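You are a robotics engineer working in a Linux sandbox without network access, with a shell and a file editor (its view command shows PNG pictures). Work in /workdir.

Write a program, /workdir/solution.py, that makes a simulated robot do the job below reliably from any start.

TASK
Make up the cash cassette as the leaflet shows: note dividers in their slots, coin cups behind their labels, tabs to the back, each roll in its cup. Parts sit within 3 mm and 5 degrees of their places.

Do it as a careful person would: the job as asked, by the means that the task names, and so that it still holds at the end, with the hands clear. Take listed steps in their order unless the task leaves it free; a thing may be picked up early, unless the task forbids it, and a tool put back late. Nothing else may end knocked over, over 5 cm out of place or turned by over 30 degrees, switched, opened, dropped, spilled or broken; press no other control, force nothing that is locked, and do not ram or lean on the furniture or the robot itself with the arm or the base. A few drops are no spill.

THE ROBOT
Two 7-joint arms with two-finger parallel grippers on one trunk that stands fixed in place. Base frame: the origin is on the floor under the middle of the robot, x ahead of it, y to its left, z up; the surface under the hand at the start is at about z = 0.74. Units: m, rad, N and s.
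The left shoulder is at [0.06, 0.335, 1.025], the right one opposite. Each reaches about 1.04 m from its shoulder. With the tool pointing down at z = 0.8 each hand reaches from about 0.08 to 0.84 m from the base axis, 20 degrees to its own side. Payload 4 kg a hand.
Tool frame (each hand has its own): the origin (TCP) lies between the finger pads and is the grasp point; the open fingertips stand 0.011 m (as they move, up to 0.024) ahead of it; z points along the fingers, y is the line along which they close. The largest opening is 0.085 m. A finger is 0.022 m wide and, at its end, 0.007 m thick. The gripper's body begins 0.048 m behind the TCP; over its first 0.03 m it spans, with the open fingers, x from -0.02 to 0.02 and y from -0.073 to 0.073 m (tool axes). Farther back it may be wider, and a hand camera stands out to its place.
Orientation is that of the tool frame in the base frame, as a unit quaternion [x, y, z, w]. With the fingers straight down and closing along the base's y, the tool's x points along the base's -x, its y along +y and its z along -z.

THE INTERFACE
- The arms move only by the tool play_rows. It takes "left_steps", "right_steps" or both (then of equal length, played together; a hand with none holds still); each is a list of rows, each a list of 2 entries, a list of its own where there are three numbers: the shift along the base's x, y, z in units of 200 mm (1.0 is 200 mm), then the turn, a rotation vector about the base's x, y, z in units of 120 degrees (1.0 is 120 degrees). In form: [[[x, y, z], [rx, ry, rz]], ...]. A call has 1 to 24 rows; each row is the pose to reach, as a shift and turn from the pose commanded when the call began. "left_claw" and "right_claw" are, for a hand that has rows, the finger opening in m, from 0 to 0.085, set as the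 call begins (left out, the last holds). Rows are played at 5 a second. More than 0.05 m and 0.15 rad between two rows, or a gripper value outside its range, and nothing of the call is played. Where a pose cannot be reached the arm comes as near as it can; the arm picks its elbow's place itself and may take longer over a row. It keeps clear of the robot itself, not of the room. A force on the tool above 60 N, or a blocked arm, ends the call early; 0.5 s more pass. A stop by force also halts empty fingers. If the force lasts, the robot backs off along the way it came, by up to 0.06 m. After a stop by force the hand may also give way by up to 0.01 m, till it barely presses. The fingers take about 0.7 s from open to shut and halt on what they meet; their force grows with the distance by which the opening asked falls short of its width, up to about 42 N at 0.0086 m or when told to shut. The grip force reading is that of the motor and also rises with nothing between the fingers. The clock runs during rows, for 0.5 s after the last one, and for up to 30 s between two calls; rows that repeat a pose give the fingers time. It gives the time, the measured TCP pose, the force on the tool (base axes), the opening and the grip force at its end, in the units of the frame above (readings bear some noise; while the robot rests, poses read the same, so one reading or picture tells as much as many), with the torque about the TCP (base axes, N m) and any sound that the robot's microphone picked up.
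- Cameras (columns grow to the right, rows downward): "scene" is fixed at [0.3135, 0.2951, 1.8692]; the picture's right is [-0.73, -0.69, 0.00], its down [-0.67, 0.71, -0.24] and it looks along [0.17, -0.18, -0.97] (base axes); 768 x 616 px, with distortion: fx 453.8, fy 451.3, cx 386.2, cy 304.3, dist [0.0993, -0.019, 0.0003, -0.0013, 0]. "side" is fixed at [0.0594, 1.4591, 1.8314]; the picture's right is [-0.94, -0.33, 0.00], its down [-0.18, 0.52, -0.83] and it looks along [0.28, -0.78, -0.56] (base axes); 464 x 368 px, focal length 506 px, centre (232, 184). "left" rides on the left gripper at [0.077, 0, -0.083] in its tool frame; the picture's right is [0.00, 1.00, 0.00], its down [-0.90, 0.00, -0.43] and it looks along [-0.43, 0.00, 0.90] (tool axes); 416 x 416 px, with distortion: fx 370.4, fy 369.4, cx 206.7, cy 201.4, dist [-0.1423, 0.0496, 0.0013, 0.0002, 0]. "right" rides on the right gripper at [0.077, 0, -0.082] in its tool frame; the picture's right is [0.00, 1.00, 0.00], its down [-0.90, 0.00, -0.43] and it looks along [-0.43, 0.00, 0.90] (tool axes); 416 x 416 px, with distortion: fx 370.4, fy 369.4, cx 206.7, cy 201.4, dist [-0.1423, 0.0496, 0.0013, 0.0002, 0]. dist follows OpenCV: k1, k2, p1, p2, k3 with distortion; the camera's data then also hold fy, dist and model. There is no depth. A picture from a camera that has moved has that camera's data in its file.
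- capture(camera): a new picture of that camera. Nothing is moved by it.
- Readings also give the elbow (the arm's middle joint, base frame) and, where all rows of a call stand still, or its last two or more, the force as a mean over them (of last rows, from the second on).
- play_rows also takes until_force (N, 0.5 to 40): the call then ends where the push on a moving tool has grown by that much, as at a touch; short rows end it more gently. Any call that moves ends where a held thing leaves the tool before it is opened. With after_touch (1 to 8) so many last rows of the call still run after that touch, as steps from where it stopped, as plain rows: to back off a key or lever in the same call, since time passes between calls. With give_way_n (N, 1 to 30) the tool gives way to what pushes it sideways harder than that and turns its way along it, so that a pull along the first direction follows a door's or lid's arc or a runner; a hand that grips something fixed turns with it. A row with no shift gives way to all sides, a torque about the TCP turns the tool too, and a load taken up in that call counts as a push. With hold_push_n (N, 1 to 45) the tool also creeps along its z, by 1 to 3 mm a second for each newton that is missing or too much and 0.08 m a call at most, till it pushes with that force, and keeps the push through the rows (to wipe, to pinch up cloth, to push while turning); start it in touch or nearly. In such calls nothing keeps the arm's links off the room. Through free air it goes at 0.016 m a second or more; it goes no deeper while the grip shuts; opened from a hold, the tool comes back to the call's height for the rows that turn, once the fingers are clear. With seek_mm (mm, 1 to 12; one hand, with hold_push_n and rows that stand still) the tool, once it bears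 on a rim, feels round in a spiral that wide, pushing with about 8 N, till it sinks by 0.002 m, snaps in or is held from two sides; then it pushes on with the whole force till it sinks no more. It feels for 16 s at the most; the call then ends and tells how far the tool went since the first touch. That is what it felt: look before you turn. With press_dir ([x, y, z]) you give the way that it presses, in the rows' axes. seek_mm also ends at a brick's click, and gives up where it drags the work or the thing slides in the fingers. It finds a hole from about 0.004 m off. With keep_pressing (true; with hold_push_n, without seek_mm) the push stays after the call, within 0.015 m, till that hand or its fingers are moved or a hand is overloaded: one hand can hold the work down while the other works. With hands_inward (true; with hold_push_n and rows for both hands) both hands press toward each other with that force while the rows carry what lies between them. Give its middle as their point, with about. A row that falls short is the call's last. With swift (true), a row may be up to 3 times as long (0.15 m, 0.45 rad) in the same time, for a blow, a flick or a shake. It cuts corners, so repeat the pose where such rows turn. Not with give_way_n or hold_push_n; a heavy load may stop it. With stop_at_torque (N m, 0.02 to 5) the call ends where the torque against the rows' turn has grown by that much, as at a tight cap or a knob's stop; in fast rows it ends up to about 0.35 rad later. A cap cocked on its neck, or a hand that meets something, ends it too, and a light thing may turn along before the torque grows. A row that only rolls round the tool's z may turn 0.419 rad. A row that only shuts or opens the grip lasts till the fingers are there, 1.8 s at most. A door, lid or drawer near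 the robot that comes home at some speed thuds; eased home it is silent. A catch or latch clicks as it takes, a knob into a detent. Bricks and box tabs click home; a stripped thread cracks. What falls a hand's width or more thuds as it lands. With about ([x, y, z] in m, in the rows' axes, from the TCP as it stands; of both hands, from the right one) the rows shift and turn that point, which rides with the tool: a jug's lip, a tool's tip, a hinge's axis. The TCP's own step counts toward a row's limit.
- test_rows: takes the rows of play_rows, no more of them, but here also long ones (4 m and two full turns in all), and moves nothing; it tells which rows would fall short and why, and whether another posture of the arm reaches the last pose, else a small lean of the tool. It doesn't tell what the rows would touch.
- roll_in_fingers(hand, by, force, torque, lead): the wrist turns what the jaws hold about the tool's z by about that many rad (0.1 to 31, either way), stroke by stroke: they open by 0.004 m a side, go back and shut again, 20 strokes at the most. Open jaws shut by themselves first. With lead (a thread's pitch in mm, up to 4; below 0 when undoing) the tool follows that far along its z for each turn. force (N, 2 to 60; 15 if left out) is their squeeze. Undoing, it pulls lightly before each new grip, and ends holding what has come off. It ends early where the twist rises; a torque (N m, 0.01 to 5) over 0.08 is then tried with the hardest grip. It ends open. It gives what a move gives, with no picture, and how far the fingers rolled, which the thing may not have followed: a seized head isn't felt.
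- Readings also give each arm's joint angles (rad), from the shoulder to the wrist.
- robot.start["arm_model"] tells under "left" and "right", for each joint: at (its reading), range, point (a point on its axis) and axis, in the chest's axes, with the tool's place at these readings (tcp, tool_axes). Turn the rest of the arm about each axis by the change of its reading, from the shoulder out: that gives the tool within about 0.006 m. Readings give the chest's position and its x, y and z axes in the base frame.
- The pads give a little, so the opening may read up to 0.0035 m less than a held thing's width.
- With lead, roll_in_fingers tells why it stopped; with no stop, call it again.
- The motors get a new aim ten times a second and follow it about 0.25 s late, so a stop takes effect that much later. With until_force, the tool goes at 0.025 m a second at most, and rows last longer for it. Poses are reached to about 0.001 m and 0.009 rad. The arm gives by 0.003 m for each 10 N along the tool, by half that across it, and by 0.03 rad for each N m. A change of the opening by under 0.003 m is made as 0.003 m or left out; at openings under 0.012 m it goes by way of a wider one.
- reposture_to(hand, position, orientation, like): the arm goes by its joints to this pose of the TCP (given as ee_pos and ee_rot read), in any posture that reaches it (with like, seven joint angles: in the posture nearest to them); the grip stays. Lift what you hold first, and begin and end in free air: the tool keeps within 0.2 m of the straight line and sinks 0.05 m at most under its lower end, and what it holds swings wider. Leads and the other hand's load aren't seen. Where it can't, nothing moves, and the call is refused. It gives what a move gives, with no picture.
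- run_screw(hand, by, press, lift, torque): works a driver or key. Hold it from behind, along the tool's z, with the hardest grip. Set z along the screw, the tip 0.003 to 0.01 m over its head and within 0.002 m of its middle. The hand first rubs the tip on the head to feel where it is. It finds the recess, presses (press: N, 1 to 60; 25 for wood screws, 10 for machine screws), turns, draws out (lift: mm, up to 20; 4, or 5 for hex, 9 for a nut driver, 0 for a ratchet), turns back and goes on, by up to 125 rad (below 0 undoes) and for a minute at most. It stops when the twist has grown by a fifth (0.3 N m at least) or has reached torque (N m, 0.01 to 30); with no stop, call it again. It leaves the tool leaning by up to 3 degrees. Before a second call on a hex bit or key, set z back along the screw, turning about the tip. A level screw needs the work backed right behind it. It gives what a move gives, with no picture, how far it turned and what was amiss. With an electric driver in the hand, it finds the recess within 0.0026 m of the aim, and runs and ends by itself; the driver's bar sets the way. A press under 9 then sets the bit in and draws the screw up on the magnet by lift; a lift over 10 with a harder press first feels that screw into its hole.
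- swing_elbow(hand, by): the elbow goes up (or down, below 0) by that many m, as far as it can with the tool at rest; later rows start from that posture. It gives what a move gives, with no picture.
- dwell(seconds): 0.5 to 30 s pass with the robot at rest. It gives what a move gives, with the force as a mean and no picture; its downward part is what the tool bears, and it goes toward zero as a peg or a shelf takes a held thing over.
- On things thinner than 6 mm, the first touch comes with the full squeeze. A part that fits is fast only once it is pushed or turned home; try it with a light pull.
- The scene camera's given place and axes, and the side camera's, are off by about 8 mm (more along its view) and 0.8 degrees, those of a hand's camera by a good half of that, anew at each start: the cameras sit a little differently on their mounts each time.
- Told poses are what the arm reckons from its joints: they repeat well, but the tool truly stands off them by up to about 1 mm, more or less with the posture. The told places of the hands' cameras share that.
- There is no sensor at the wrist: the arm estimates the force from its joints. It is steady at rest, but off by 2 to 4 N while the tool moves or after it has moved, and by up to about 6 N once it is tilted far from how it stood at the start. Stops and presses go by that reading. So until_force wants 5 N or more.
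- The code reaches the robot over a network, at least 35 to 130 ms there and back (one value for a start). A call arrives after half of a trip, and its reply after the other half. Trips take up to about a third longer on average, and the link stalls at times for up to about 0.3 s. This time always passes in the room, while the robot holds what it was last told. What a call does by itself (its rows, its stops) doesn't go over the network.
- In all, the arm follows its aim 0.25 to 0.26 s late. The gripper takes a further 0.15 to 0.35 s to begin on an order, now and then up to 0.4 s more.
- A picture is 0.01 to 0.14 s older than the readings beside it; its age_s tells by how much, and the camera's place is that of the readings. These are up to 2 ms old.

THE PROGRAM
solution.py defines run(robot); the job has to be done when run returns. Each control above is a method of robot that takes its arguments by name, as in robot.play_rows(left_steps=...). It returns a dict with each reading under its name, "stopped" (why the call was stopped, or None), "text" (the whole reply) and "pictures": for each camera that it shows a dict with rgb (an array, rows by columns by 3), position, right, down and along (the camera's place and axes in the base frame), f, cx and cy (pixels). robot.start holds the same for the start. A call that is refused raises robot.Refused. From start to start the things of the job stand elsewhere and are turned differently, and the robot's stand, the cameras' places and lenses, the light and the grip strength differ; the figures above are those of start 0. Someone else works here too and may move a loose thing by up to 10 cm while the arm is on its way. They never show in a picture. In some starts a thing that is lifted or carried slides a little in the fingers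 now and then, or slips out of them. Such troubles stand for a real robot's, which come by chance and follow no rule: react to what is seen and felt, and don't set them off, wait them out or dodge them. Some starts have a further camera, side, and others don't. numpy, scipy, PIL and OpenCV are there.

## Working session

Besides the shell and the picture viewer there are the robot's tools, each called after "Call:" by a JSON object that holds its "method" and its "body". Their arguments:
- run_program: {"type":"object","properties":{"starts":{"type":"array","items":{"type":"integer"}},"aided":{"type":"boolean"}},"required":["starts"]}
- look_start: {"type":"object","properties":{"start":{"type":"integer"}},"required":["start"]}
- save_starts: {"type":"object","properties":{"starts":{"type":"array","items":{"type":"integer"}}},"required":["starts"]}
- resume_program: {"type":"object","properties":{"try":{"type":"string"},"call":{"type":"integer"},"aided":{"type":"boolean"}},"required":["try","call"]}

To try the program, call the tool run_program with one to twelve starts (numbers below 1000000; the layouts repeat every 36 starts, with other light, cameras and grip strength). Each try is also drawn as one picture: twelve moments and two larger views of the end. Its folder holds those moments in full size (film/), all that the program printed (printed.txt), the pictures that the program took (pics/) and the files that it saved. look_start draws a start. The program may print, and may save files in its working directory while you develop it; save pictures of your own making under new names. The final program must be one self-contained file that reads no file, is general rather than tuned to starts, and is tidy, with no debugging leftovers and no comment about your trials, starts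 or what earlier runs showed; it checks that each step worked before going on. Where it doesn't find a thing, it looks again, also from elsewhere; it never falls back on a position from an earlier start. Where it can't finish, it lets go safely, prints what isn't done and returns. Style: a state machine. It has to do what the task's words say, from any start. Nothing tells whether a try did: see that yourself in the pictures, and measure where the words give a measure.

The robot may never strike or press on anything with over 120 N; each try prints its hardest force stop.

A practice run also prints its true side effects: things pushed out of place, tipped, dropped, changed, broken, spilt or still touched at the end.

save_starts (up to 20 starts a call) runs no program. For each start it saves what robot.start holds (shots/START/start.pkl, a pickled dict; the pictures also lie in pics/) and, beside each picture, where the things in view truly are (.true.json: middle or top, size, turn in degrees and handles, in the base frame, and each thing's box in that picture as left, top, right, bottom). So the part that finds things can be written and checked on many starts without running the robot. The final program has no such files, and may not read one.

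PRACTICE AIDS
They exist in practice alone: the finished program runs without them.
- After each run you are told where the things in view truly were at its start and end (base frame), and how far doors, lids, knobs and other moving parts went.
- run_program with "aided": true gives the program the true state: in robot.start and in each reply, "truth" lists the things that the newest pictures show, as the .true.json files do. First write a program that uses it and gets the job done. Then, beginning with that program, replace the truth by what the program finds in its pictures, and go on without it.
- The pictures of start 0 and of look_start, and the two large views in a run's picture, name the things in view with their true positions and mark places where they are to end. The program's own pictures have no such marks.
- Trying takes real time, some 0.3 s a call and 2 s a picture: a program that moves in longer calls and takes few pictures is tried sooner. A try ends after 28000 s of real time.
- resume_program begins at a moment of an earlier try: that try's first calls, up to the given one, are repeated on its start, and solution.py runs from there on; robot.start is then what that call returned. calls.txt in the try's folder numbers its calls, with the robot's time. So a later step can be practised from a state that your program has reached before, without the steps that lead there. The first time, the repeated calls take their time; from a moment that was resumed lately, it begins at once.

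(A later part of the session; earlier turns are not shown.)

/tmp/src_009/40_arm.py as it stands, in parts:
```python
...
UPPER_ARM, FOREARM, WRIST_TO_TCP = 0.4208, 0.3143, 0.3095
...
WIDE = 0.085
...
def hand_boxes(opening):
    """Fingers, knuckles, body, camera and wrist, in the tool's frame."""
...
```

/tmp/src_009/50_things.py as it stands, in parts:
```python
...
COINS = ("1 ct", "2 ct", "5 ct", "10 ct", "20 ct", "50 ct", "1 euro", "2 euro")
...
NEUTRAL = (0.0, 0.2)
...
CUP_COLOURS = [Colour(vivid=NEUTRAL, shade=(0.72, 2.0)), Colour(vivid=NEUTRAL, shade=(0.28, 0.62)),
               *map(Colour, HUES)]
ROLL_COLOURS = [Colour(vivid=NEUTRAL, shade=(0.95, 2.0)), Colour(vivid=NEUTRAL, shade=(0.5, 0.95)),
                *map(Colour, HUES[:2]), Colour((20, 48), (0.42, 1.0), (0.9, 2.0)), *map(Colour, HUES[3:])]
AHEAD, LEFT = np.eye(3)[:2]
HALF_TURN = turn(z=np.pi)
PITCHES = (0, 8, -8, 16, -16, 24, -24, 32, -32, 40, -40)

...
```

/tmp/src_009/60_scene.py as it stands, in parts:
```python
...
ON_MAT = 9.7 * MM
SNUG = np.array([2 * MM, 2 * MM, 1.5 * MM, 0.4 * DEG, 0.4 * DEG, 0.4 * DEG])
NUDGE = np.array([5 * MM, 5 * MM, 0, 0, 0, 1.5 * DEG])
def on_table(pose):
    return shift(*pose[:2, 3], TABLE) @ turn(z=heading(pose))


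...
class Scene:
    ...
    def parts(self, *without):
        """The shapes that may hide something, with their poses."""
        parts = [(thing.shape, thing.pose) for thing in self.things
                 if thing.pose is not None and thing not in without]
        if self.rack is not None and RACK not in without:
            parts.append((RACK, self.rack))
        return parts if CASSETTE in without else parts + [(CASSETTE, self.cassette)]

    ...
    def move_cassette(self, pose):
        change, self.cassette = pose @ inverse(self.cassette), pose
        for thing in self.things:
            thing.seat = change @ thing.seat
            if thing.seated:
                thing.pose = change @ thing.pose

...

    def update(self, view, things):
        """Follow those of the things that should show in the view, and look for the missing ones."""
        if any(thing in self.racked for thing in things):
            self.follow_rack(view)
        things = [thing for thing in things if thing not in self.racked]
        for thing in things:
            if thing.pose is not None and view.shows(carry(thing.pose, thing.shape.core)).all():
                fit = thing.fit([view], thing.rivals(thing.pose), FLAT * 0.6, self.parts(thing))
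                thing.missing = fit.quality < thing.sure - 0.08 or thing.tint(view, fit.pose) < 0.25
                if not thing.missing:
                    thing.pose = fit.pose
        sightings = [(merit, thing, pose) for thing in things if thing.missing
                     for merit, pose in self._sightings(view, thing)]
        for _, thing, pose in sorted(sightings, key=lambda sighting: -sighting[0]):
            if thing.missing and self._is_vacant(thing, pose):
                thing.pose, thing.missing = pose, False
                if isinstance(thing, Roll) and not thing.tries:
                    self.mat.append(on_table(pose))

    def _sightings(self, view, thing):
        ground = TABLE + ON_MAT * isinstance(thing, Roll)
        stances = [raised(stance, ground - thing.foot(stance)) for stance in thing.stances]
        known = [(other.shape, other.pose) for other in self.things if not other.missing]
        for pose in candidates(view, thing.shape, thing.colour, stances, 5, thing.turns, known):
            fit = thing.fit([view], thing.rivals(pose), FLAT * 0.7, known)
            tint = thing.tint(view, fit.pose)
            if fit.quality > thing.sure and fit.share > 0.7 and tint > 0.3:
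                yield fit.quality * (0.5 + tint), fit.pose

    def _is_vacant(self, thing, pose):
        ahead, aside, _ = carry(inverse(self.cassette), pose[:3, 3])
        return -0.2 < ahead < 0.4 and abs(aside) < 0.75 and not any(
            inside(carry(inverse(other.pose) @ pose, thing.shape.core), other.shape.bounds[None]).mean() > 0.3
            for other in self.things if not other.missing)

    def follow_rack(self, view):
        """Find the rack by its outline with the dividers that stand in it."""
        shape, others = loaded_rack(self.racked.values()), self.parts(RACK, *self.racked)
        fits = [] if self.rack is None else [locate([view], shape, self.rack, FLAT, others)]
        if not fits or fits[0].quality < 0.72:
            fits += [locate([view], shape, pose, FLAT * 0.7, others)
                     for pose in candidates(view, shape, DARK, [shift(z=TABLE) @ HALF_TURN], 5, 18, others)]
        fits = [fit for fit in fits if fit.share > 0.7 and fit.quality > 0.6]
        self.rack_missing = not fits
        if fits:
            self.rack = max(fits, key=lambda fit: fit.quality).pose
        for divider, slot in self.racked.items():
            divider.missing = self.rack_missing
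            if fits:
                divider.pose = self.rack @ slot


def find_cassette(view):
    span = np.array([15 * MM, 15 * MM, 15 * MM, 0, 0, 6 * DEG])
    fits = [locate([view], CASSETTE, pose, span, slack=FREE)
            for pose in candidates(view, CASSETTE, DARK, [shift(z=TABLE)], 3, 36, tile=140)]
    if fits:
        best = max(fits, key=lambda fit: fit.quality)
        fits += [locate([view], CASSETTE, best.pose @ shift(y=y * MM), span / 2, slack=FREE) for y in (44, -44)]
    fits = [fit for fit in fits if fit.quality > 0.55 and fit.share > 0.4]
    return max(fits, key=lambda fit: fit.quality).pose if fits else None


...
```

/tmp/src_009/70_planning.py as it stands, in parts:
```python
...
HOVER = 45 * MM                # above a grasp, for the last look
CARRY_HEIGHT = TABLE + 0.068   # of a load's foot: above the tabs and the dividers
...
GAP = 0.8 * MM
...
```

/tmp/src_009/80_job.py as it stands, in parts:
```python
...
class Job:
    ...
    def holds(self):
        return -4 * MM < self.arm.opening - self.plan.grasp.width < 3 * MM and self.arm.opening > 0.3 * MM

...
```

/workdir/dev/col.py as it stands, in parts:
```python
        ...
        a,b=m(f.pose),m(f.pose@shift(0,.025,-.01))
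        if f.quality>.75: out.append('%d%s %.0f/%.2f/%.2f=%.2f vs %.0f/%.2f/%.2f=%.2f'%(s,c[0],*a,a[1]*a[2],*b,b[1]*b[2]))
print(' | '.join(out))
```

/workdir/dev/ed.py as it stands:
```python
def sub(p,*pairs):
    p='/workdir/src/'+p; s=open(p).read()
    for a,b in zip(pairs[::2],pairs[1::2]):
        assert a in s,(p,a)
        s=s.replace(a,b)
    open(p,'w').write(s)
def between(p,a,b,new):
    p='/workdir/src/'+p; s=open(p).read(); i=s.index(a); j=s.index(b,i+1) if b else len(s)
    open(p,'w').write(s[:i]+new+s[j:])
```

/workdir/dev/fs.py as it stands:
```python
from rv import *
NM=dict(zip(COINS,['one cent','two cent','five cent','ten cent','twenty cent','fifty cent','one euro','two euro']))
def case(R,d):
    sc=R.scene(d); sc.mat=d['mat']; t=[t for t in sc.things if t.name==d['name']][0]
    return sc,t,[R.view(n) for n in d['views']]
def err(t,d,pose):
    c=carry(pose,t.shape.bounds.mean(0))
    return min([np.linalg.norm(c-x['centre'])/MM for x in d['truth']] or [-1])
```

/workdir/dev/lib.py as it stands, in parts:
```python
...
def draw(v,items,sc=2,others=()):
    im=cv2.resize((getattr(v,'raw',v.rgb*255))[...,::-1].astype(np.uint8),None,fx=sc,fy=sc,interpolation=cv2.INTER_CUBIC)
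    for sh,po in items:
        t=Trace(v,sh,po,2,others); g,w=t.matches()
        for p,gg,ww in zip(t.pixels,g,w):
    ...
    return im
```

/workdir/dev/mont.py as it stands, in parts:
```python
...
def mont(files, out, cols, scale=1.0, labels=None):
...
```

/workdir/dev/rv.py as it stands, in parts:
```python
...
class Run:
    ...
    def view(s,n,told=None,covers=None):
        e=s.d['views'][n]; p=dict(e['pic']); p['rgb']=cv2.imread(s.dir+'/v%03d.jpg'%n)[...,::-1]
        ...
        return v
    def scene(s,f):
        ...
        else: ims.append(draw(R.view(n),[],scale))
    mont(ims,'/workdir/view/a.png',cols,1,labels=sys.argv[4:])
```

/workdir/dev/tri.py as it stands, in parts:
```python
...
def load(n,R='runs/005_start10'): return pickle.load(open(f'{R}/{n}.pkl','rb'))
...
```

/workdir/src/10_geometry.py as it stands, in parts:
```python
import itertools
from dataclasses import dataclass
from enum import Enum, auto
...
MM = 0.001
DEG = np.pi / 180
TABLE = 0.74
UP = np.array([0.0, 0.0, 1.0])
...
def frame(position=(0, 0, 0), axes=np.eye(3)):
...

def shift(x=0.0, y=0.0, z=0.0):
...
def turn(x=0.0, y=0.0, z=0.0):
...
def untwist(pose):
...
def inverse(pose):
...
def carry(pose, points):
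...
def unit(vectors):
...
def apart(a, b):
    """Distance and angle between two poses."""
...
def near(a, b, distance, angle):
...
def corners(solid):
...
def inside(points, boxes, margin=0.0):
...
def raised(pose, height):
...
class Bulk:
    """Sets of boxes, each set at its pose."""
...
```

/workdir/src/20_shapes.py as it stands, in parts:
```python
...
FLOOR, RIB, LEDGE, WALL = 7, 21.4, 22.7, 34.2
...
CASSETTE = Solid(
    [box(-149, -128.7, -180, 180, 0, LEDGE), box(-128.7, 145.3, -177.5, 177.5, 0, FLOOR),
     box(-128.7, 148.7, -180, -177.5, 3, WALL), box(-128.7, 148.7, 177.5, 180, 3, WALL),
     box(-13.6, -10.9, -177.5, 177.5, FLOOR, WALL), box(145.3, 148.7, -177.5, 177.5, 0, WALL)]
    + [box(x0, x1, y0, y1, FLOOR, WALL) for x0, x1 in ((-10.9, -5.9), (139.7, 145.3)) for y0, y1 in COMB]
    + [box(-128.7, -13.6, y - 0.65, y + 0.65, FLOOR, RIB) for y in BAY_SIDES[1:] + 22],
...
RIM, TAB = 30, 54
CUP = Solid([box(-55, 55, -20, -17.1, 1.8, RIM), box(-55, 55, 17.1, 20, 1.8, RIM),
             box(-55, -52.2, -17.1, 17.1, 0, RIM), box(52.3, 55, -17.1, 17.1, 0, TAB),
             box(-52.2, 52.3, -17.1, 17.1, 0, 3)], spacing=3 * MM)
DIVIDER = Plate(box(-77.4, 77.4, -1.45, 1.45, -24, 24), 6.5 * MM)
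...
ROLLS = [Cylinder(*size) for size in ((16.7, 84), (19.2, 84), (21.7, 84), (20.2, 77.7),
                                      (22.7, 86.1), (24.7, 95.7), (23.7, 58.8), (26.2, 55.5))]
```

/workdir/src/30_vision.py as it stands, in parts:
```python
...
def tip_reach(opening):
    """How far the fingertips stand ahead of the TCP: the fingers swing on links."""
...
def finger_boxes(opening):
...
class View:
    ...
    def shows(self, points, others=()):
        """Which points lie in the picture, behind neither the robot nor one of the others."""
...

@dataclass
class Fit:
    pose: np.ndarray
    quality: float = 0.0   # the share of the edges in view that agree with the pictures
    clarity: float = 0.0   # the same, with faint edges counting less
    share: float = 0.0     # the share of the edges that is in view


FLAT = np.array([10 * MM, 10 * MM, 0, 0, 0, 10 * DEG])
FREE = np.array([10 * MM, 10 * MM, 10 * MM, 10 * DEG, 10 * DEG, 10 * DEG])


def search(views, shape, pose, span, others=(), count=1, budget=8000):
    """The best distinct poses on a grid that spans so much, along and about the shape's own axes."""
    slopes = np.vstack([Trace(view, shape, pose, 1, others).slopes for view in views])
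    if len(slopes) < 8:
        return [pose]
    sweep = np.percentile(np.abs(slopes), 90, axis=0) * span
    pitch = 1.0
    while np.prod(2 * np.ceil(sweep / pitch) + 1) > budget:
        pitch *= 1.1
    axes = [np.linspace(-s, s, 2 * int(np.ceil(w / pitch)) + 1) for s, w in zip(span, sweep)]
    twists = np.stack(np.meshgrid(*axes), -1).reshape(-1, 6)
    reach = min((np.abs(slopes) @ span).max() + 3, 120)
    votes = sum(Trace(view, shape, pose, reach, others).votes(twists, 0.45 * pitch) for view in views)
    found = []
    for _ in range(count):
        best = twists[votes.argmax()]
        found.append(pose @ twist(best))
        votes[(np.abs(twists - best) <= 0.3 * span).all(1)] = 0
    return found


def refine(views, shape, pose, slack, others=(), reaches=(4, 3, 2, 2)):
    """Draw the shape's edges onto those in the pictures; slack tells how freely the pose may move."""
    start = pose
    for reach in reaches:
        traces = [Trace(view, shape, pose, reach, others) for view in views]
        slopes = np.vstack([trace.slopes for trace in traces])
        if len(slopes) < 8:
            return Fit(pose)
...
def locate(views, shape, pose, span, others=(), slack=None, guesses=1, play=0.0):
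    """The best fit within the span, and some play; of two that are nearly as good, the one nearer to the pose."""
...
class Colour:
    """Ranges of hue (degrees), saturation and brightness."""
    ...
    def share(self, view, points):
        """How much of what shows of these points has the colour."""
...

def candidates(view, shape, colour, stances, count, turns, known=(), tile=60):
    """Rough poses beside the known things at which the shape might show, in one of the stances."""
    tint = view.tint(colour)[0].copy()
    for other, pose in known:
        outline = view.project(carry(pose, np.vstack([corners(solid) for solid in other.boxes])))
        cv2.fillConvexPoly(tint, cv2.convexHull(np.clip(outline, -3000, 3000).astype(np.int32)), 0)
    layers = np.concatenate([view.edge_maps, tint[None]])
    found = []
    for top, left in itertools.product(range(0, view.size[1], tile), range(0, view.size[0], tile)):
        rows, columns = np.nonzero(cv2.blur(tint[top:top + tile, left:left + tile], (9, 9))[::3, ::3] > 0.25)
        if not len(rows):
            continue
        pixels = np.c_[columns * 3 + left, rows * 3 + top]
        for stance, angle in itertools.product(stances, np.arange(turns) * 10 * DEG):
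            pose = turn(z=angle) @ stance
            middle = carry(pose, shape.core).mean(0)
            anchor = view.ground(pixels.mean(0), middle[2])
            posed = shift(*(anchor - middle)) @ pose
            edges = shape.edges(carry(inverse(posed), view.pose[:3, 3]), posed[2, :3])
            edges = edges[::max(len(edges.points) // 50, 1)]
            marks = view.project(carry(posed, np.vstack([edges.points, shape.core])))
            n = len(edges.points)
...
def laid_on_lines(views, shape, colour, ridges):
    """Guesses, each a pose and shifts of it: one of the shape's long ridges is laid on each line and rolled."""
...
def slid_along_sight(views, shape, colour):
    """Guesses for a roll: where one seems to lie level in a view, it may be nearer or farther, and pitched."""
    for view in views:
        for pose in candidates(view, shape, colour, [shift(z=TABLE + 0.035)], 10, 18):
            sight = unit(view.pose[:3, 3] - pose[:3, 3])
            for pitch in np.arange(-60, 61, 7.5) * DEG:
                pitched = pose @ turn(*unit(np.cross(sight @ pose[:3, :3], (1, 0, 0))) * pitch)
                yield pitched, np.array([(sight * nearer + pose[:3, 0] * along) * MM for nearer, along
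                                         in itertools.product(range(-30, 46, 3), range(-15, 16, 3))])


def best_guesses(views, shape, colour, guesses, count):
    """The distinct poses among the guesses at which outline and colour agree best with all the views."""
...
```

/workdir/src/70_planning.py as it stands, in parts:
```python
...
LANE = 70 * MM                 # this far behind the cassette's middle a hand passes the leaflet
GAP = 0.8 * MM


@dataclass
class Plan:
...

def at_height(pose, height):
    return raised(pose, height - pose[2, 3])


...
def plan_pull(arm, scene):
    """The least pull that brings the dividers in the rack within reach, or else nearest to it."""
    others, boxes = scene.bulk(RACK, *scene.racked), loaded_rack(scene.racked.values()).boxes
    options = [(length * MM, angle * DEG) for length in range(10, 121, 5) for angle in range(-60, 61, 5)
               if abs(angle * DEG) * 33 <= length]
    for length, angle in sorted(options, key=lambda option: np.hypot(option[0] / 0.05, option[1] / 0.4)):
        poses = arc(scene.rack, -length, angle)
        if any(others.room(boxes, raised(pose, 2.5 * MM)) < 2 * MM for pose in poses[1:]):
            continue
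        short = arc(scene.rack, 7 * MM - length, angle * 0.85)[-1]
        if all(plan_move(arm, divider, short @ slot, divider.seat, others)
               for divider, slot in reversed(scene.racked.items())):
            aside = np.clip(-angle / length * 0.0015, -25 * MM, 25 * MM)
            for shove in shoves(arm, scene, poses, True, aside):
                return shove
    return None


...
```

View /workdir/view/b.png

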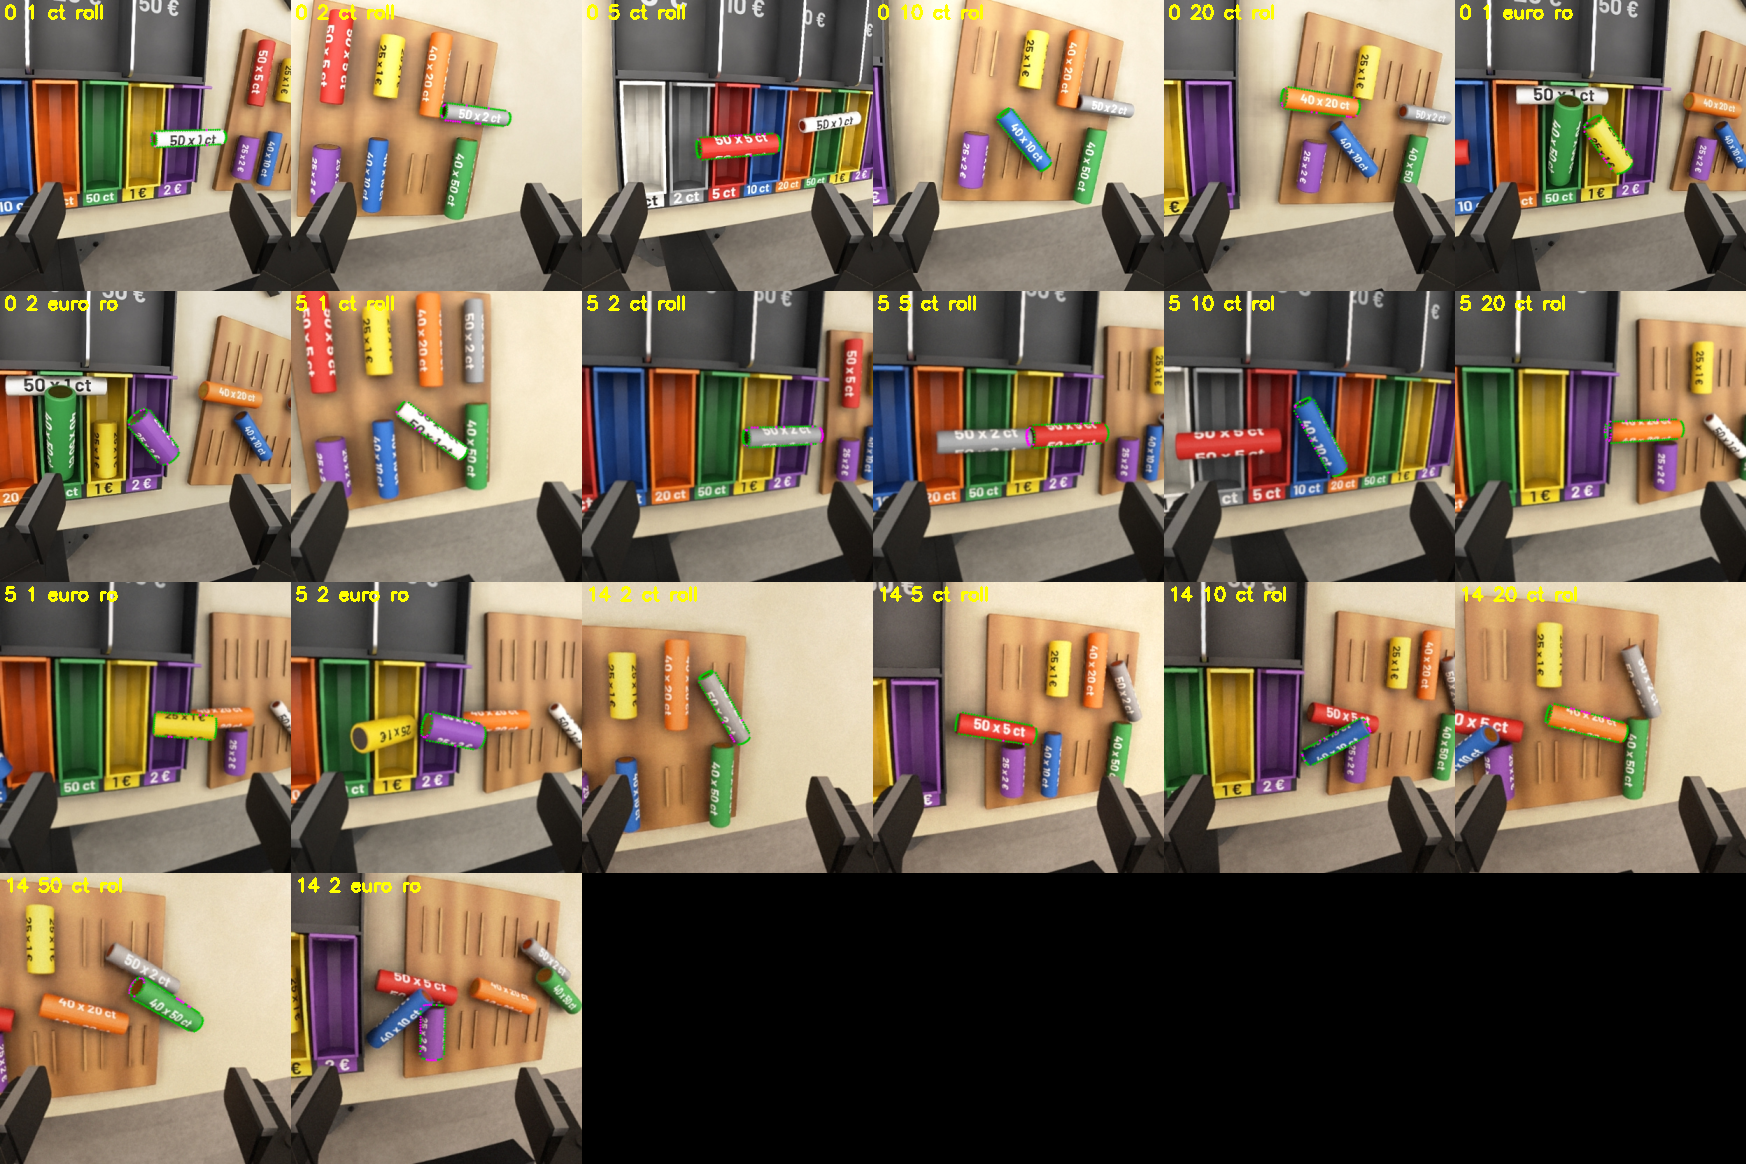

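```bash
cd /workdir/dev && cat > t.py <<'E'
from ed import *
between('50_things.py','PITCHES = ',None,'''OVERTURN = turn(x=np.pi)


def both_ways(*values):
    return [0] * (0 in values) + [value * sign for value in values if value for sign in (1, -1)]


PITCHES = both_ways(0, 8, 16, 24, 32, 40)
ALL_PITCHES = both_ways(0, 15, 30, 45, 60, 75, 90)


@dataclass(eq=False)
class Grasp:
    pose: np.ndarray    # of the tool, in the frame of the thing
    width: float
    opening: float
    cost: float
    grope: float = 0.0  # so much deeper the fingers go, unless they touch what it lies on


def pinches(tip, closing, width, opening, cost=0.0, approach=-UP, pitches=PITCHES, grope=0.0):
    """Grasps that close along a line, with the fingers' foremost corner as deep as the tip (all in mm)."""
    for across, pitch in itertools.product((closing, -closing), pitches):
        middle = (np.array(tip) - approach * 11 * abs(np.sin(pitch * DEG))) * MM
        pose = frame(middle, np.c_[np.cross(across, approach), across, approach]) @ turn(y=pitch * DEG)
        yield Grasp(pose @ shift(z=-tip_reach(width * MM)), width * MM, opening * MM,
                    cost + (abs(pitch) + max(-pitch, 0) / 2) / 30, grope * MM)


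class Thing:
    """A part that has a seat in the cassette."""
    hand = "right"
    turns = 18      # steps of 10 degrees until it looks the same again
    drop = 0.0      # from how high above its seat it may be let go
    sure = 0.7      # the share of its edges that has to agree with a picture
    freedom = np.ones(6)
    leeway = np.zeros(3)  # how far its place extends from the middle of its seat
    stance = np.eye(4)
    ridges = ()

    def __init__(self, name, shape, colour, seat):
        self.name, self.shape, self.colour, self.seat = name, shape, colour, seat
        self.pose, self.missing, self.seated, self.tries = None, True, False, 0
        self.stray = False  # it may lie any way up, and on anything

    def twins(self, pose):
        """The poses that are as good as this one."""
        return [pose, pose @ HALF_TURN]

    def rivals(self, pose):
        """The poses that a picture may pass off as this one."""
        return [pose]

    def guesses(self, views):
        return laid_on_lines(views, self.shape, self.colour, self.ridges)

    def fit(self, views, poses, span, others, guesses=1, play=0.0):
        """The best fit near any of the poses; the first of them is favoured."""
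        fits = [locate(views, self.shape, pose, span * self.freedom, others, None, guesses, play * self.freedom)
                for pose in poses]
        return max(fits, key=lambda fit: fit.quality + 0.015 * (fit is fits[0]))

    def routes(self, goal):
        """The ways by which it may be carried, the best first, each as its poses on the way."""
        return [[goal]]

    def entry(self, attempt):
        """The way from just above the cassette's walls into the seat, relative to the seat."""
        return [shift(z=(WALL + 4 - FLOOR) * MM)]

    def tint(self, views, pose):
        return np.median([self.colour.share(view, carry(pose, self.shape.core)) for view in views])

    def foot(self, pose):
        return carry(pose, corners(self.shape.bounds))[:, 2].min()

    def middle(self, pose):
        return carry(pose, self.shape.bounds.mean(0))

    def off_seat(self):
        """How far its middle is from its place, and by what angle it is turned from it."""
        off = (self.middle(self.pose) - self.middle(self.seat)) @ self.seat[:3, :3]
        return (np.linalg.norm(np.maximum(np.abs(off) - self.leeway, 0)),
                min(apart(self.seat, pose)[1] for pose in self.twins(self.pose)))

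    def is_home(self):
        return not self.missing and bool(np.all(np.less(self.off_seat(), (2.8 * MM, 4.5 * DEG))))


class Divider(Thing):
    sure = 0.6
    stance = turn(x=np.pi / 2)
    ridges = [shift(z=24 * MM)]

    def __init__(self, name, seat):
        super().__init__(f"{name} note divider", DIVIDER, Colour(vivid=NEUTRAL, shade=(0.55, 2.0)), seat)

    def rivals(self, pose):
        return [pose, pose @ OVERTURN] if self.stray else [pose]

    def grasps(self):
        for x in both_ways(0, 15, 30):
            yield from pinches((x, 0, -4), LEFT, 3, 18, abs(x) / 40)

    def rare_grasps(self):
        """By its faces from any edge, and from edge to edge."""
        for x, side, depth in itertools.product(both_ways(0, 22, 44, 60), (1, -1), (28, 15)):
            yield from pinches((x, 0, side * (24 - depth)), LEFT, 3, 16, abs(x) / 30 + (28 - depth) / 20,
                               -side * UP, ALL_PITCHES)
        for x, side, skew in itertools.product(both_ways(0, 20, 40, 56), (1, -1), np.array(both_ways(0, 10, 20)) * DEG):
            _, approach, closing = turn(x=skew)[:3, :3].T * side
            width = 48 * np.cos(skew) + 3 * abs(np.sin(skew))
            yield from pinches(x * AHEAD + approach * (24 * abs(np.sin(skew)) - 1.5), closing, width, width + 10,
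                               1.5 + abs(x) / 60 + abs(skew) * 4, approach, both_ways(0, 12, 25), 9)

    def entry(self, attempt):
        """The far corner goes in first and slides up to the wall; then the near corner swings in."""
        corner, extra = shift(77.4 * MM, 0, -24 * MM), 0.5 * (attempt % 3)
        steps = [(-2.5, 4, 4), (-2.5, -6, 4), (0.8 + extra, -6, 4), (1 + extra, -6, 0), (0.3 + extra, -8, 0)]
        return [shift(x * MM, 0, (WALL - FLOOR + z) * MM) @ corner @ turn(y=tilt * DEG) @ inverse(corner)
                for x, z, tilt in steps]


class Cup(Thing):
    hand = "left"
    turns = 36
    drop = 12 * MM
    ridges = [shift(0, y * MM, z * MM) @ turn(z=angle) for y in (-19.5, 19.5) for z in (1, RIM) for angle in (0, np.pi)]

    def __init__(self, coin, seat):
        super().__init__(f"{COINS[coin]} cup", CUP, CUP_COLOURS[coin], seat)

    def twins(self, pose):
        return [pose]

    def rivals(self, pose):
        return [pose, pose @ HALF_TURN]

    def grasps(self):
        for x, y in itertools.product(both_ways(0, 20), both_ways(18.7)):
            yield from pinches((x, y, RIM - 17), LEFT, 2.5, 13, abs(x) / 50)
        yield from pinches((53.7, 0, TAB - 25), AHEAD, 2.5, 13, 1.0)
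        yield from pinches((-53.7, 0, RIM - 16), AHEAD, 2.5, 13, 2.0)

    def rare_grasps(self):
        """By the end of a side wall, by the tab from the side, and round the body."""
        for x, y in itertools.product(both_ways(36), both_ways(18.7)):
            yield from pinches((x, y, RIM - 14), LEFT, 2.5, 13, 1.2, pitches=ALL_PITCHES)
        for y in both_ways(0, 6):
            yield from pinches((53.7, y, TAB - 21), AHEAD, 2.5, 13, 1.0, pitches=ALL_PITCHES)
        for x, side in itertools.product(both_ways(0, 20, 38), (1, -1)):
            yield from pinches((x, 0, RIM / 2 - 9 * side), LEFT, 40, 50, 2.5, -side * UP, ALL_PITCHES)
            yield from pinches((x, -10 * side, RIM / 2), UP, RIM, RIM + 10, 2.5, -side * LEFT, ALL_PITCHES)


class Roll(Thing):
    drop = 34 * MM
    freedom = np.array([1, 1, 1, 0, 1, 1])

    def __init__(self, coin, cup):
        shape = ROLLS[coin]
        super().__init__(f"{COINS[coin]} roll", shape, ROLL_COLOURS[coin],
                         cup.seat @ shift(z=3.8 * MM + shape.radius))
        self.leeway = np.array([52 * MM - shape.length / 2, 17 * MM - shape.radius, 2 * MM])

    def twins(self, pose):
        upright = pose @ turn(x=np.arctan2(-pose[2, 1], pose[2, 2]))
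        return [twin @ turn(x=angle * DEG) for twin in super().twins(upright)
                for angle in (both_ways(0, 15, 30, 60, 90) if self.stray else [0])]

    def guesses(self, views):
        return slid_along_sight(views, self.shape, self.colour)

    def routes(self, goal):
        """Across the cups, so that it can't fall into a wrong one."""
        goal = goal @ shift(x=-5 * MM)
        aside = carry(inverse(goal), self.pose[:3, 3])[1]
        across = [[goal @ shift(y=aside) @ quarter, goal @ quarter, goal]
                  for quarter in (turn(z=np.pi / 2), turn(z=-np.pi / 2))]
        return across * bool(abs(aside) > 0.03) + [[goal]]

    def grasps(self):
        radius = self.shape.radius / MM
        for depth in (min(radius - 2, 10), radius - 4.6):
            yield from pinches((0, 0, -depth), LEFT, 2 * radius, 2 * radius + 9, (10 - depth) / 2)

    def rare_grasps(self):
        """Off its middle, steeply, and from end to end."""
        radius, length = self.shape.radius / MM, self.shape.length / MM
        for x, depth in itertools.product(np.linspace(5 - length / 2, length / 2 - 5, 11), (12, radius - 2, 3)):
            yield from pinches((x, 0, -depth), LEFT, 2 * radius, 2 * radius + 7, 1 + abs(x) / 15 + (12 - depth) / 3,
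                               pitches=[pitch for pitch in ALL_PITCHES if abs(pitch) < 8 * depth])
        if length < 80:
            yield from pinches((0, 0, -4), AHEAD, length, min(length + 10, 85), 4.0)
''')
between('70_planning.py','@dataclass\nclass Plan','def at_height','''@dataclass
class Plan:
    arm: Arm
    grasp: Grasp
    pose: np.ndarray         # of the thing as it lies, the way round in which it is to be taken
    cost: float
    back: np.ndarray = None  # from the grasp to where the hand hovers before it
    relay: "Plan" = None     # how the other hand takes the thing over

    @property
    def tool(self):
        return self.pose @ self.grasp.pose


def grasping_boxes(grasp):
    return np.vstack([hand_boxes(grasp.opening), finger_boxes(grasp.width)])


def release_height(bulk, boxes, tool, most):
    """How far above that pose the hand has to stay to be clear of everything; endless beyond the most."""
    height = 0.0
    while height <= most:
        room = bulk.room(boxes, raised(tool, height), UP * HOVER)
        if room > GAP:
            return height
        height += max(GAP - room, 0.5 * MM)
    return np.inf


def lifting_strain(arm, thing, pose, grasp):
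    tool = pose @ grasp.pose
    if tool[2, 2] > -0.4:
        return np.inf
    return max(arm.strain(tool), arm.strain(raised(tool, max(CARRY_HEIGHT - thing.foot(pose), HOVER))))


def leaving_cost(arm, thing, grasp, bulk):
    """What it costs to let go at the seat; the hand may not lean to where the other one watches."""
    tool = thing.seat @ grasp.pose
    if tool[1, 2] * arm.side > 0.45:
        return np.inf
    return release_height(bulk, grasping_boxes(grasp), tool, thing.drop) / (6 * MM)


def approached(plan, thing, bulk):
    """The plan with its way in, and dearer by how tight that is; endlessly dear where there is none."""
    tool, hand, itself = plan.tool, hand_boxes(plan.grasp.opening), Bulk([(thing.shape.boxes, plan.pose)])
    for back in (unit(UP - tool[:3, 1] * tool[2, 1]) * HOVER, -tool[:3, 2] * HOVER):
        room = bulk.room(grasping_boxes(plan.grasp), tool, back, enough=4 * MM)
        if room > GAP and itself.room(hand, tool, back) > GAP and all(
                body.room(hand, frame(back) @ tool, UP * 0.1) > GAP for body in (bulk, itself)):
            return replace(plan, cost=plan.cost + (4 * MM - room) / (3 * MM), back=back)
    return replace(plan, cost=np.inf)


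def takings(arm, thing, pose, grasps):
    """The grasps that the arm can reach, the easiest first."""
    plans = [Plan(arm, grasp, twin, grasp.cost + lifting_strain(arm, thing, twin, grasp) + 3 * abs(tool[2, 1]))
             for twin in thing.twins(pose) for grasp in grasps for tool in [twin @ grasp.pose]]
    return sorted((plan for plan in plans if plan.cost < np.inf), key=lambda plan: plan.cost)


def plan_move(arm, thing, pose, grasps, bulk):
    """The easiest grasp by which the arm can take the thing at the pose and leave it in its seat."""
    strains = {grasp: lifting_strain(arm, thing, thing.seat, grasp) for grasp in grasps}
    options = [replace(plan, cost=plan.cost + strains[plan.grasp])
               for plan in takings(arm, thing, pose, [grasp for grasp in strains if strains[grasp] < np.inf])]
    best, least = None, np.inf
    for plan in sorted(options, key=lambda plan: plan.cost):
        if plan.cost >= least:
            break
        plan = approached(plan, thing, bulk)
        if plan.cost < least:
            plan.cost += leaving_cost(arm, thing, plan.grasp, bulk)
        if plan.cost < least:
            best, least = plan, plan.cost
    return best


def meeting(giver, taker, holds, spot, bulk):
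    """The least strain with which two hands can hold a thing together near the spot, and its pose then."""
    wrists = [carry(hold, (0, 0, -WRIST_TO_TCP)) for hold in holds]
    left = unit(wrists[0] - wrists[1]) * giver.side
    ahead = unit(np.cross(left, wrists[0] + wrists[1]))
    square = frame(axes=np.array([ahead, left, np.cross(ahead, left)]))
    options = []
    for angles in itertools.product(both_ways(0, 20), both_ways(0, 20, 40), both_ways(0, 20, 40)):
        pose = frame(spot) @ turn(*np.array(angles) * DEG) @ square
        tools = [pose @ holds[0], pose @ holds[1]]
        if all(tool[2, 2] < -0.25 for tool in tools):
            options.append((np.linalg.norm(angles) / 60 + sum(
                max(arm.strain(tool), arm.strain(tool @ shift(z=-2 * HOVER)))
                for arm, tool in zip((giver, taker), tools)), pose))
    return next((option for option in sorted(options, key=lambda option: option[0]) if all(
        bulk.room(hand_boxes(WIDE), option[1] @ hold, enough=0.02) > 0.012 for hold in holds)), (np.inf, None))


def plan_relay(giver, taker, thing, grasps, scene):
    """The easiest way for one hand to pick the thing up, and for the other to take it over and seat it."""
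    bulk, itself = scene.bulk(thing), Bulk([(thing.shape.boxes, np.eye(4))])
    firsts = [approached(plan, thing, bulk) for plan in takings(giver, thing, thing.pose, grasps)]
    seconds = [(cost + leaving_cost(taker, thing, grasp, bulk), grasp) for grasp in grasps
               for cost in [grasp.cost + lifting_strain(taker, thing, thing.seat, grasp)] if cost < np.inf
               and itself.room(hand_boxes(grasp.opening), grasp.pose, -grasp.pose[:3, 2] * HOVER) > 2 * MM]
    pairs = [(first.cost + cost, first, grasp) for first in firsts if first.cost < np.inf
             for cost, grasp in seconds if cost < np.inf and first.grasp.pose[:3, 2] @ grasp.pose[:3, 2] < 0.45]
    best, least = None, np.inf
    for cost, first, grasp in sorted(pairs, key=lambda pair: pair[0])[:6000]:
        if cost >= least:
            break
        hold = first.grasp.pose @ shift(z=first.grasp.grope)
        room = Bulk([(hand_boxes(first.grasp.opening), hold)]).room(
            hand_boxes(grasp.opening), grasp.pose, -grasp.pose[:3, 2] * HOVER, enough=0.04)
        cost += (0.04 - room) / 0.01
        if room > HAND_GAP and cost < least:
            strain, pose = meeting(giver, taker, (hold, grasp.pose), carry(scene.middle, MEETING_SPOT), bulk)
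            if cost + strain < least:
                least = cost + strain
                best = replace(first, cost=least, relay=Plan(taker, grasp, pose, least))
    return best


''')
sub('70_planning.py','GAP = 0.8 * MM\n','GAP = 0.8 * MM\nHAND_GAP = 12 * MM\nMEETING_SPOT = (-0.02, 0.0, 0.16)\n','plan_move(arm, divider, short @ slot, divider.seat, others)','plan_move(arm, divider, short @ slot, divider.grasps(), others)')
sub('10_geometry.py','import dataclass','import dataclass, replace')
between('60_scene.py','    def update(self','    def _is_vacant','''    def update(self, view, things):
        """Follow those of the things that should show in the view, and look for the missing ones."""
        if any(thing in self.racked for thing in things):
            self.follow_rack(view)
        things = [thing for thing in things if thing not in self.racked and not thing.stray]
        for thing in things:
            if thing.pose is not None and view.shows(carry(thing.pose, thing.shape.core)).all():
                fit = thing.fit([view], thing.rivals(thing.pose), FLAT * 0.6, self.parts(thing))
                thing.missing = fit.quality < thing.sure - 0.08 or thing.tint([view], fit.pose) < 0.25
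                if not thing.missing:
                    thing.pose = fit.pose
        sightings = [(merit, thing, pose) for thing in things if thing.missing
                     for merit, pose in self._sightings(view, thing)]
        for _, thing, pose in sorted(sightings, key=lambda sighting: -sighting[0]):
            if thing.missing and self._is_vacant(thing, pose):
                if isinstance(thing, Roll) and thing.pose is None:
                    self.mat.append(on_table(pose))
                thing.pose, thing.missing = pose, False

    def _sightings(self, view, thing):
        stance = raised(thing.stance, TABLE + ON_MAT * isinstance(thing, Roll) - thing.foot(thing.stance))
        known = [(other.shape, other.pose) for other in self.things if not other.missing]
        for pose in candidates(view, thing.shape, thing.colour, stance, 5, thing.turns, known):
            fit = thing.fit([view], thing.rivals(pose), FLAT * 0.7, known)
            tint = thing.tint([view], fit.pose)
            if fit.quality > thing.sure and fit.share > 0.7 and tint > 0.3:
                yield fit.quality * (0.5 + tint), fit.pose

    def survey(self, views):
        """From views of one spot from several sides, see how the things there lie, whichever way up."""
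        fit = locate(views, CASSETTE, on_table(self.cassette), NUDGE, self.parts(CASSETTE), SNUG)
        if fit.quality > 0.5 and fit.share > 0.2:
            self.move_cassette(fit.pose)
        for thing in sorted(self.things, key=lambda thing: not thing.missing):
            if thing not in self.racked and (thing.missing or np.mean(
                    [view.shows(carry(thing.pose, thing.shape.core)) for view in views]) > 0.85):
                fit = self._follow(views, thing)
                if fit.quality < (0.9 if thing.missing else thing.sure - 0.05):
                    fit = max([fit, *self._discover(views, thing)], key=lambda fit: fit.quality)
                thing.missing = fit.quality < (0.7 if thing.missing else 0.5)
                moved = thing.missing or thing.pose is None or not near(fit.pose, thing.pose, 3 * MM, 4 * DEG)
                if not thing.missing and (moved or thing.stray or thing.seated):
                    thing.pose = fit.pose
                was_seated, thing.seated = thing.seated, thing.is_home()
                thing.stray = (thing.stray or moved or was_seated) and not thing.seated

    def _follow(self, views, thing):
        if thing.pose is None:
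            return Fit(None)
        fit = thing.fit(views, thing.rivals(thing.pose), FREE * 0.3, self.parts(thing), 3)
        return fit if self._is_likely(views, thing, fit, 0.2) else Fit(None)

    def _discover(self, views, thing):
        others = self.parts(thing)
        fits = [thing.fit(views, [pose], FREE * 0.4, others)
                for pose in best_guesses(views, thing.shape, thing.colour, thing.guesses(views), 40)
                if self._is_vacant(thing, pose)]
        fits = sorted((fit for fit in fits if self._is_likely(views, thing, fit, 0.45)), key=lambda fit: -fit.quality)
        fits = [thing.fit(views, [pose], FREE * 0.3, others, 3) for fit in fits[:3] for pose in thing.rivals(fit.pose)]
        return [fit for fit in fits if fit.quality > 0.7 and self._is_likely(views, thing, fit, 0.45)]

    def _is_likely(self, views, thing, fit, least):
        """Whether enough of it shows, in its colour, where nothing else is."""
        return (min(fit.share, thing.tint(views, fit.pose)) > least and thing.foot(fit.pose) > TABLE - 8 * MM
                and self._is_vacant(thing, fit.pose))

''')
sub('60_scene.py','for other in self.things if not other.missing)','for other in self.things if not other.missing and other is not thing)',
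'other.shape.bounds[None]).mean() > 0.3','other.shape.boxes if isinstance(other, Cup) != isinstance(thing, Cup) else other.shape.bounds[None], MM).mean() > 0.3',
'[shift(z=TABLE) @ HALF_TURN]','shift(z=TABLE) @ HALF_TURN','[shift(z=TABLE)]','shift(z=TABLE)','if thing.pose is not None and thing not in without]','if thing.pose is not None and not (thing.stray and thing.missing) and thing not in without]')
sub('30_vision.py','colour, stances, count','colour, stance, count','in one of the stances','in that stance','for stance, angle in itertools.product(stances, np.arange(turns) * 10 * DEG):','for angle in np.arange(turns) * 10 * DEG:','[shift(z=TABLE + 0.035)]','shift(z=TABLE + 0.035)')
between('60_scene.py','    def _is_vacant','    def follow_rack','''    def _is_vacant(self, thing, pose):
        """Whether the place is on the table and not taken; a roll may lie in a cup."""
        ahead, aside, _ = carry(inverse(self.middle), pose[:3, 3])
        return -0.2 < ahead < 0.4 and abs(aside) < 0.8 and not any(
            inside(carry(inverse(other.pose) @ pose, thing.shape.core), other.shape.bounds[None], MM).mean() > 0.35
            for other in self.things
            if not other.missing and other is not thing and {type(thing), type(other)} != {Cup, Roll})

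''')
E
python3 t.py; cat > t2.py <<'E'
from fs import *
class FA(Arm):
    def __init__(s,n): s.name=n; s.side=1 if n=='left' else -1
A={n:FA(n) for n in('left','right')}
def gs(p):
    g=p.grasp; return '%s w%.0f tip%s z%s'%(p.arm.name[0],g.width/MM,np.rint(carry(g.pose,(0,0,tip_reach(g.width)))/MM).astype(int),np.round(g.pose[:3,2],1))
for s in map(int,sys.argv[2:]):
    R=Run('009_start%d'%s)
    for k,d in enumerate(R.d['drops']):
        sc,t,V=case(R,d); t0=time.process_time(); fn='/tmp/sv_%d_%d.pkl'%(s,k)
        sc.things=[x for x in sc.things if x.pose is not None or x is t]; t.stray=True
        for x in sc.things: x.seated=x.name in d['seated']
        sc.racked={x:p for x,p in sc.racked.items() if x.pose is not None and not x.seated}
        if sys.argv[1]=='new':
            sc.survey(V); pickle.dump([(x.pose,x.missing,x.stray,x.seated) for x in sc.things],open(fn,'wb'))
        for x,e in zip(sc.things,pickle.load(open(fn,'rb'))): x.pose,x.missing,x.stray,x.seated=e
        t1=time.process_time(); o=''
        if not t.missing:
            G=[*t.grasps(),*t.rare_grasps()]
            P=[p for a in A.values() for p in [plan_move(a,t,t.pose,G,sc.bulk(t))] if p]
            if not P or min(p.cost for p in P)>5 and not isinstance(t,Roll): P+=[p for a,b in itertools.permutations(A.values()) for p in [plan_relay(a,b,t,G,sc)] if p]
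            o='NONE'
            if P: p=min(P,key=lambda p:p.cost); o='c%.1f '%p.cost+gs(p)+(' => '+gs(p.relay) if p.relay else '')
        print(s,t.name[:9],'%.0f+%.0fs'%(t1-t0,time.process_time()-t1),*[x.name+'?'*int(x.missing) for x in sc.things if x.stray and (x is not t or x.missing)],o,flush=True)
E
export OMP_NUM_THREADS=1; (timeout 570 python3 t2.py new 6 8 11 16 3 > /tmp/a.txt 2>&1 &  timeout 570 python3 t2.py new 12 0 5 14 > /tmp/b.txt 2>&1; wait); cat /tmp/a.txt /tmp/b.txt | sed 's/  */ /g; s/\[ /[/g'
```

```text
6 right not 11+0s c0.6 r w3 tip[0 0 -1] z[0.3 0. -1. ]
6 middle no 12+2s NONE
6 left note 12+2s NONE
8 right not 11+3s c3.9 l w3 tip[-44 0 -4] z[0.7 0. 0.7] => r w3 tip[15 0 -4] z[0. 0. -1.]
8 middle no 10+0s c0.2 r w3 tip[0 0 -4] z[0. 0. -1.]
8 left note 11+4s 2 ct roll 5 ct roll 20 ct roll c4.1 r w48 tip[-56 -4 0] z[0.2 1. 0. ] => l w3 tip[15 0 -2] z[-0.1 0. -1. ]
11 right not 10+2s c5.1 r w48 tip[20 4 0] z[-0.2 -1. 0. ] => l w3 tip[-30 0 0] z[0.4 0. -0.9]
11 middle no 10+2s c4.8 r w48 tip[40 -2 0] z[0. 1. 0.] => l w3 tip[-30 0 -1] z[0.3 0. -1. ]
11 left note 9+1s c3.8 r w48 tip[56 -4 0] z[-0.2 1. 0. ] => l w3 tip[-15 0 -2] z[0.1 0. -1. ]
16 right not 10+4s c4.1 r w48 tip[56 4 0] z[-0.2 -1. 0. ] => l w3 tip[-15 0 -2] z[0.1 0. -1. ]
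16 middle no 10+1s c4.2 r w48 tip[56 4 0] z[-0.2 -1. 0. ] => l w3 tip[-15 0 -2] z[0.1 0. -1. ]
16 left note 9+4s c4.0 r w48 tip[-56 -4 0] z[0.2 1. 0. ] => l w3 tip[30 0 -4] z[0. 0. -1.]
3 50 ct cup 24+0s c0.5 l w2 tip[0 -19 13] z[0. 0. -1.]
3 2 euro cu 45+0s right note divider? middle note divider? c1.8 r w2 tip[54 0 36] z[0. 0.3 -1. ]
12 5 ct cup 59+1s 10 ct cup c9.0 l w30 tip[20 -7 15] z[0.3 -1. 0. ] => r w2 tip[-20 -19 17] z[0.4 0. -0.9]
12 20 ct cup 41+0s middle note divider? left note divider? c1.0 l w2 tip[0 19 15] z[0.1 0. -1. ]
12 50 ct cup 19+2s c4.8 l w30 tip[-38 10 15] z[0. 1. 0.] => r w2 tip[54 6 33] z[0. 0. -1.]
0 1 ct roll 9+5s c6.2 l w17 tip[0 0 -5] z[0.1 0. -1. ]
0 2 ct roll 8+3s c7.0 r w19 tip[0 0 -5] z[0.3 0. -1. ]
0 5 ct roll 9+4s c5.1 l w22 tip[0 0 -7] z[0.1 0. -1. ]
0 10 ct rol 6+4s c6.1 r w20 tip[0 0 -7] z[0.1 0. -1. ]
0 20 ct rol 7+4s c6.9 r w23 tip[0 0 -5] z[-0.1 0. -1. ]
0 1 euro ro 13+4s 50 ct roll c5.1 r w24 tip[0 0 -10] z[0. 0. -1.]
0 2 euro ro 12+4s 50 ct roll c4.2 l w56 tip[0 0 -4] z[0. 0. -1.]
5 1 ct roll 8+4s c6.8 r w17 tip[0 0 -5] z[0.1 0. -1. ]
5 2 ct roll 10+5s c5.8 r w19 tip[0 0 -6] z[0.1 0. -1. ]
5 5 ct roll 8+4s c5.2 r w22 tip[0 0 -7] z[0.1 0. -1. ]
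5 10 ct rol 9+7s c5.6 l w20 tip[0 0 -8] z[0. 0. -1.]
5 20 ct rol 9+4s c5.2 r w23 tip[0 0 -9] z[0. 0. -1.]
5 1 euro ro 8+4s c4.8 r w24 tip[0 0 -8] z[0.1 0. -1. ]
5 2 euro ro 7+4s c4.0 l w56 tip[0 0 -4] z[0. 0. -1.]
14 2 ct roll 9+4s c6.5 r w19 tip[0 0 -6] z[0.1 0. -1. ]
14 5 ct roll 8+6s c7.7 l w22 tip[-30 0 -12] z[0. 0. -1.]
14 10 ct rol 9+6s c8.1 r w20 tip[14 0 -9] z[0.3 0. -1. ]
14 20 ct rol 7+4s c6.2 r w23 tip[0 0 -5] z[-0.1 0. -1. ]
14 50 ct rol 7+4s c5.2 r w25 tip[0 0 -8] z[-0.1 0. -1. ]
14 2 euro ro 6+4s c4.2 l w56 tip[0 0 -4] z[0. 0. -1.]
```

```bash
cd /workdir/dev && cat > t.py <<'E'
from fs import *
ims=[]
for s,k in ((3,1),(12,1)):
    R=Run('009_start%d'%s); d=R.d['drops'][k]; sc,t,V=case(R,d)
    sc.things=[x for x in sc.things if x.pose is not None or x is t]
    t.pose=pickle.load(open('/tmp/sv_%d_%d.pkl'%(s,k),'rb'))[sc.things.index(t)][0]
    for x in sc.things[:3]:
        f=x.fit(V,[x.pose],FREE*.3,sc.parts(x),3); print(s,x.name,'%.2f %.2f %.2f'%(f.quality,f.share,x.tint(V,f.pose)),untwist(inverse(x.seat)@f.pose)/([MM]*3+[DEG]*3)); x.pose=f.pose
    if s==3:
        for v in V:
            for x in sc.things[:3]:
                v.raw=draw(v,[(x.shape,x.pose)],1,sc.parts(x))[...,::-1]
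            ims.append(v.raw[:260,:,::-1])
for s in (6,8,11,16):
    R=Run('009_start%d'%s)
    for k,d in enumerate(R.d['drops']):
        sc,t,V=case(R,d); sc.things=[x for x in sc.things if x.pose is not None or x is t]
        p=pickle.load(open('/tmp/sv_%d_%d.pkl'%(s,k),'rb'))[sc.things.index(t)][0]
        print(s,k,'%.2f'%p[2,2],*['%.2f/%.2f'%(f.quality,f.clarity) for q in (p,p@OVERTURN) for f in [refine(V,t.shape,q,FREE*.1,sc.parts(t),(2,2))]],end=' | ')
mont(ims,'/workdir/view/a.png',3,1.4)
E
python3 t.py; cd ..; echo; cat runs/009_start{0,3,5,12,14}/log.txt | grep -B1 "check>" | grep "fit v" | awk '{print $3,$5}' | tr '\n' ' ' | sed 's/tint//g; s/0\././g'
```

```text
3 right note divider 0.99 0.52 0.00 [ 0.91 -0.85 -0.21 -0.64 -0.11 -0.03]
3 middle note divider 0.98 0.47 0.00 [ 0.95 -0.47 -0.15 -0.39  0.06 -0.12]
3 left note divider 0.98 0.26 0.00 [-0.48 -0.01 -0.17  0.86  0.26  0.06]
12 right note divider 0.00 0.09 0.00 [ 8.17 -3.47 -2.58 -2.46 -2.23 -2.18]
12 middle note divider 0.97 0.51 0.00 [-0.76 -0.15 -1.23 -0.75 -0.09  0.12]
12 left note divider 0.99 0.44 0.00 [ 0.32  0.65 -0.53 -0.55 -0.68 -0.12]
6 0 1.00 0.91/0.67 0.87/0.65 | 6 1 0.72 0.93/0.67 0.87/0.64 | 6 2 0.69 0.94/0.65 0.90/0.62 | 8 0 -1.00 0.80/0.63 0.82/0.64 | 8 1 1.00 0.78/0.51 0.76/0.51 | 8 2 -0.13 0.91/0.70 0.85/0.66 | 11 0 0.06 0.99/0.85 0.93/0.80 | 11 1 0.26 0.87/0.71 0.81/0.67 | 11 2 -0.03 0.98/0.81 0.91/0.77 | 16 0 0.02 0.95/0.77 0.89/0.72 | 16 1 0.07 0.99/0.82 0.93/0.78 | 16 2 -0.01 0.93/0.80 0.86/0.75 | 
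q.96 .67 q.96 .93 q.96 .84 q.99 .82 q.97 .99 q.98 1.00 q.98 1.00 q.99 .93 q.98 1.00 q.99 1.00 q.99 1.00 q.52 .81 q.95 .96 q.96 .98 q.97 1.00 q.95 .88 q.97 1.00 q.98 1.00 q.98 1.00 q.99 1.00 q.99 1.00 q.96 .95 q.95 .98 q.93 .96 q1.00 .82 q.96 .93 q.97 1.00 q.99 1.00 q.99 1.00 q.97 1.00 q.99 1.00 q.99 1.00 q.76 .96 q.50 .00 q.96 .96 q.99 .59 q.96 .93 q.95 .80 q.93 .70 q.96 .96 q.98 .65 q.97 .96 q.97 1.00 q.98 1.00 q.98 1.00 q.98 .95 q.98 1.00 q.93 1.00 q.78 .64 q.85 1.00 
```

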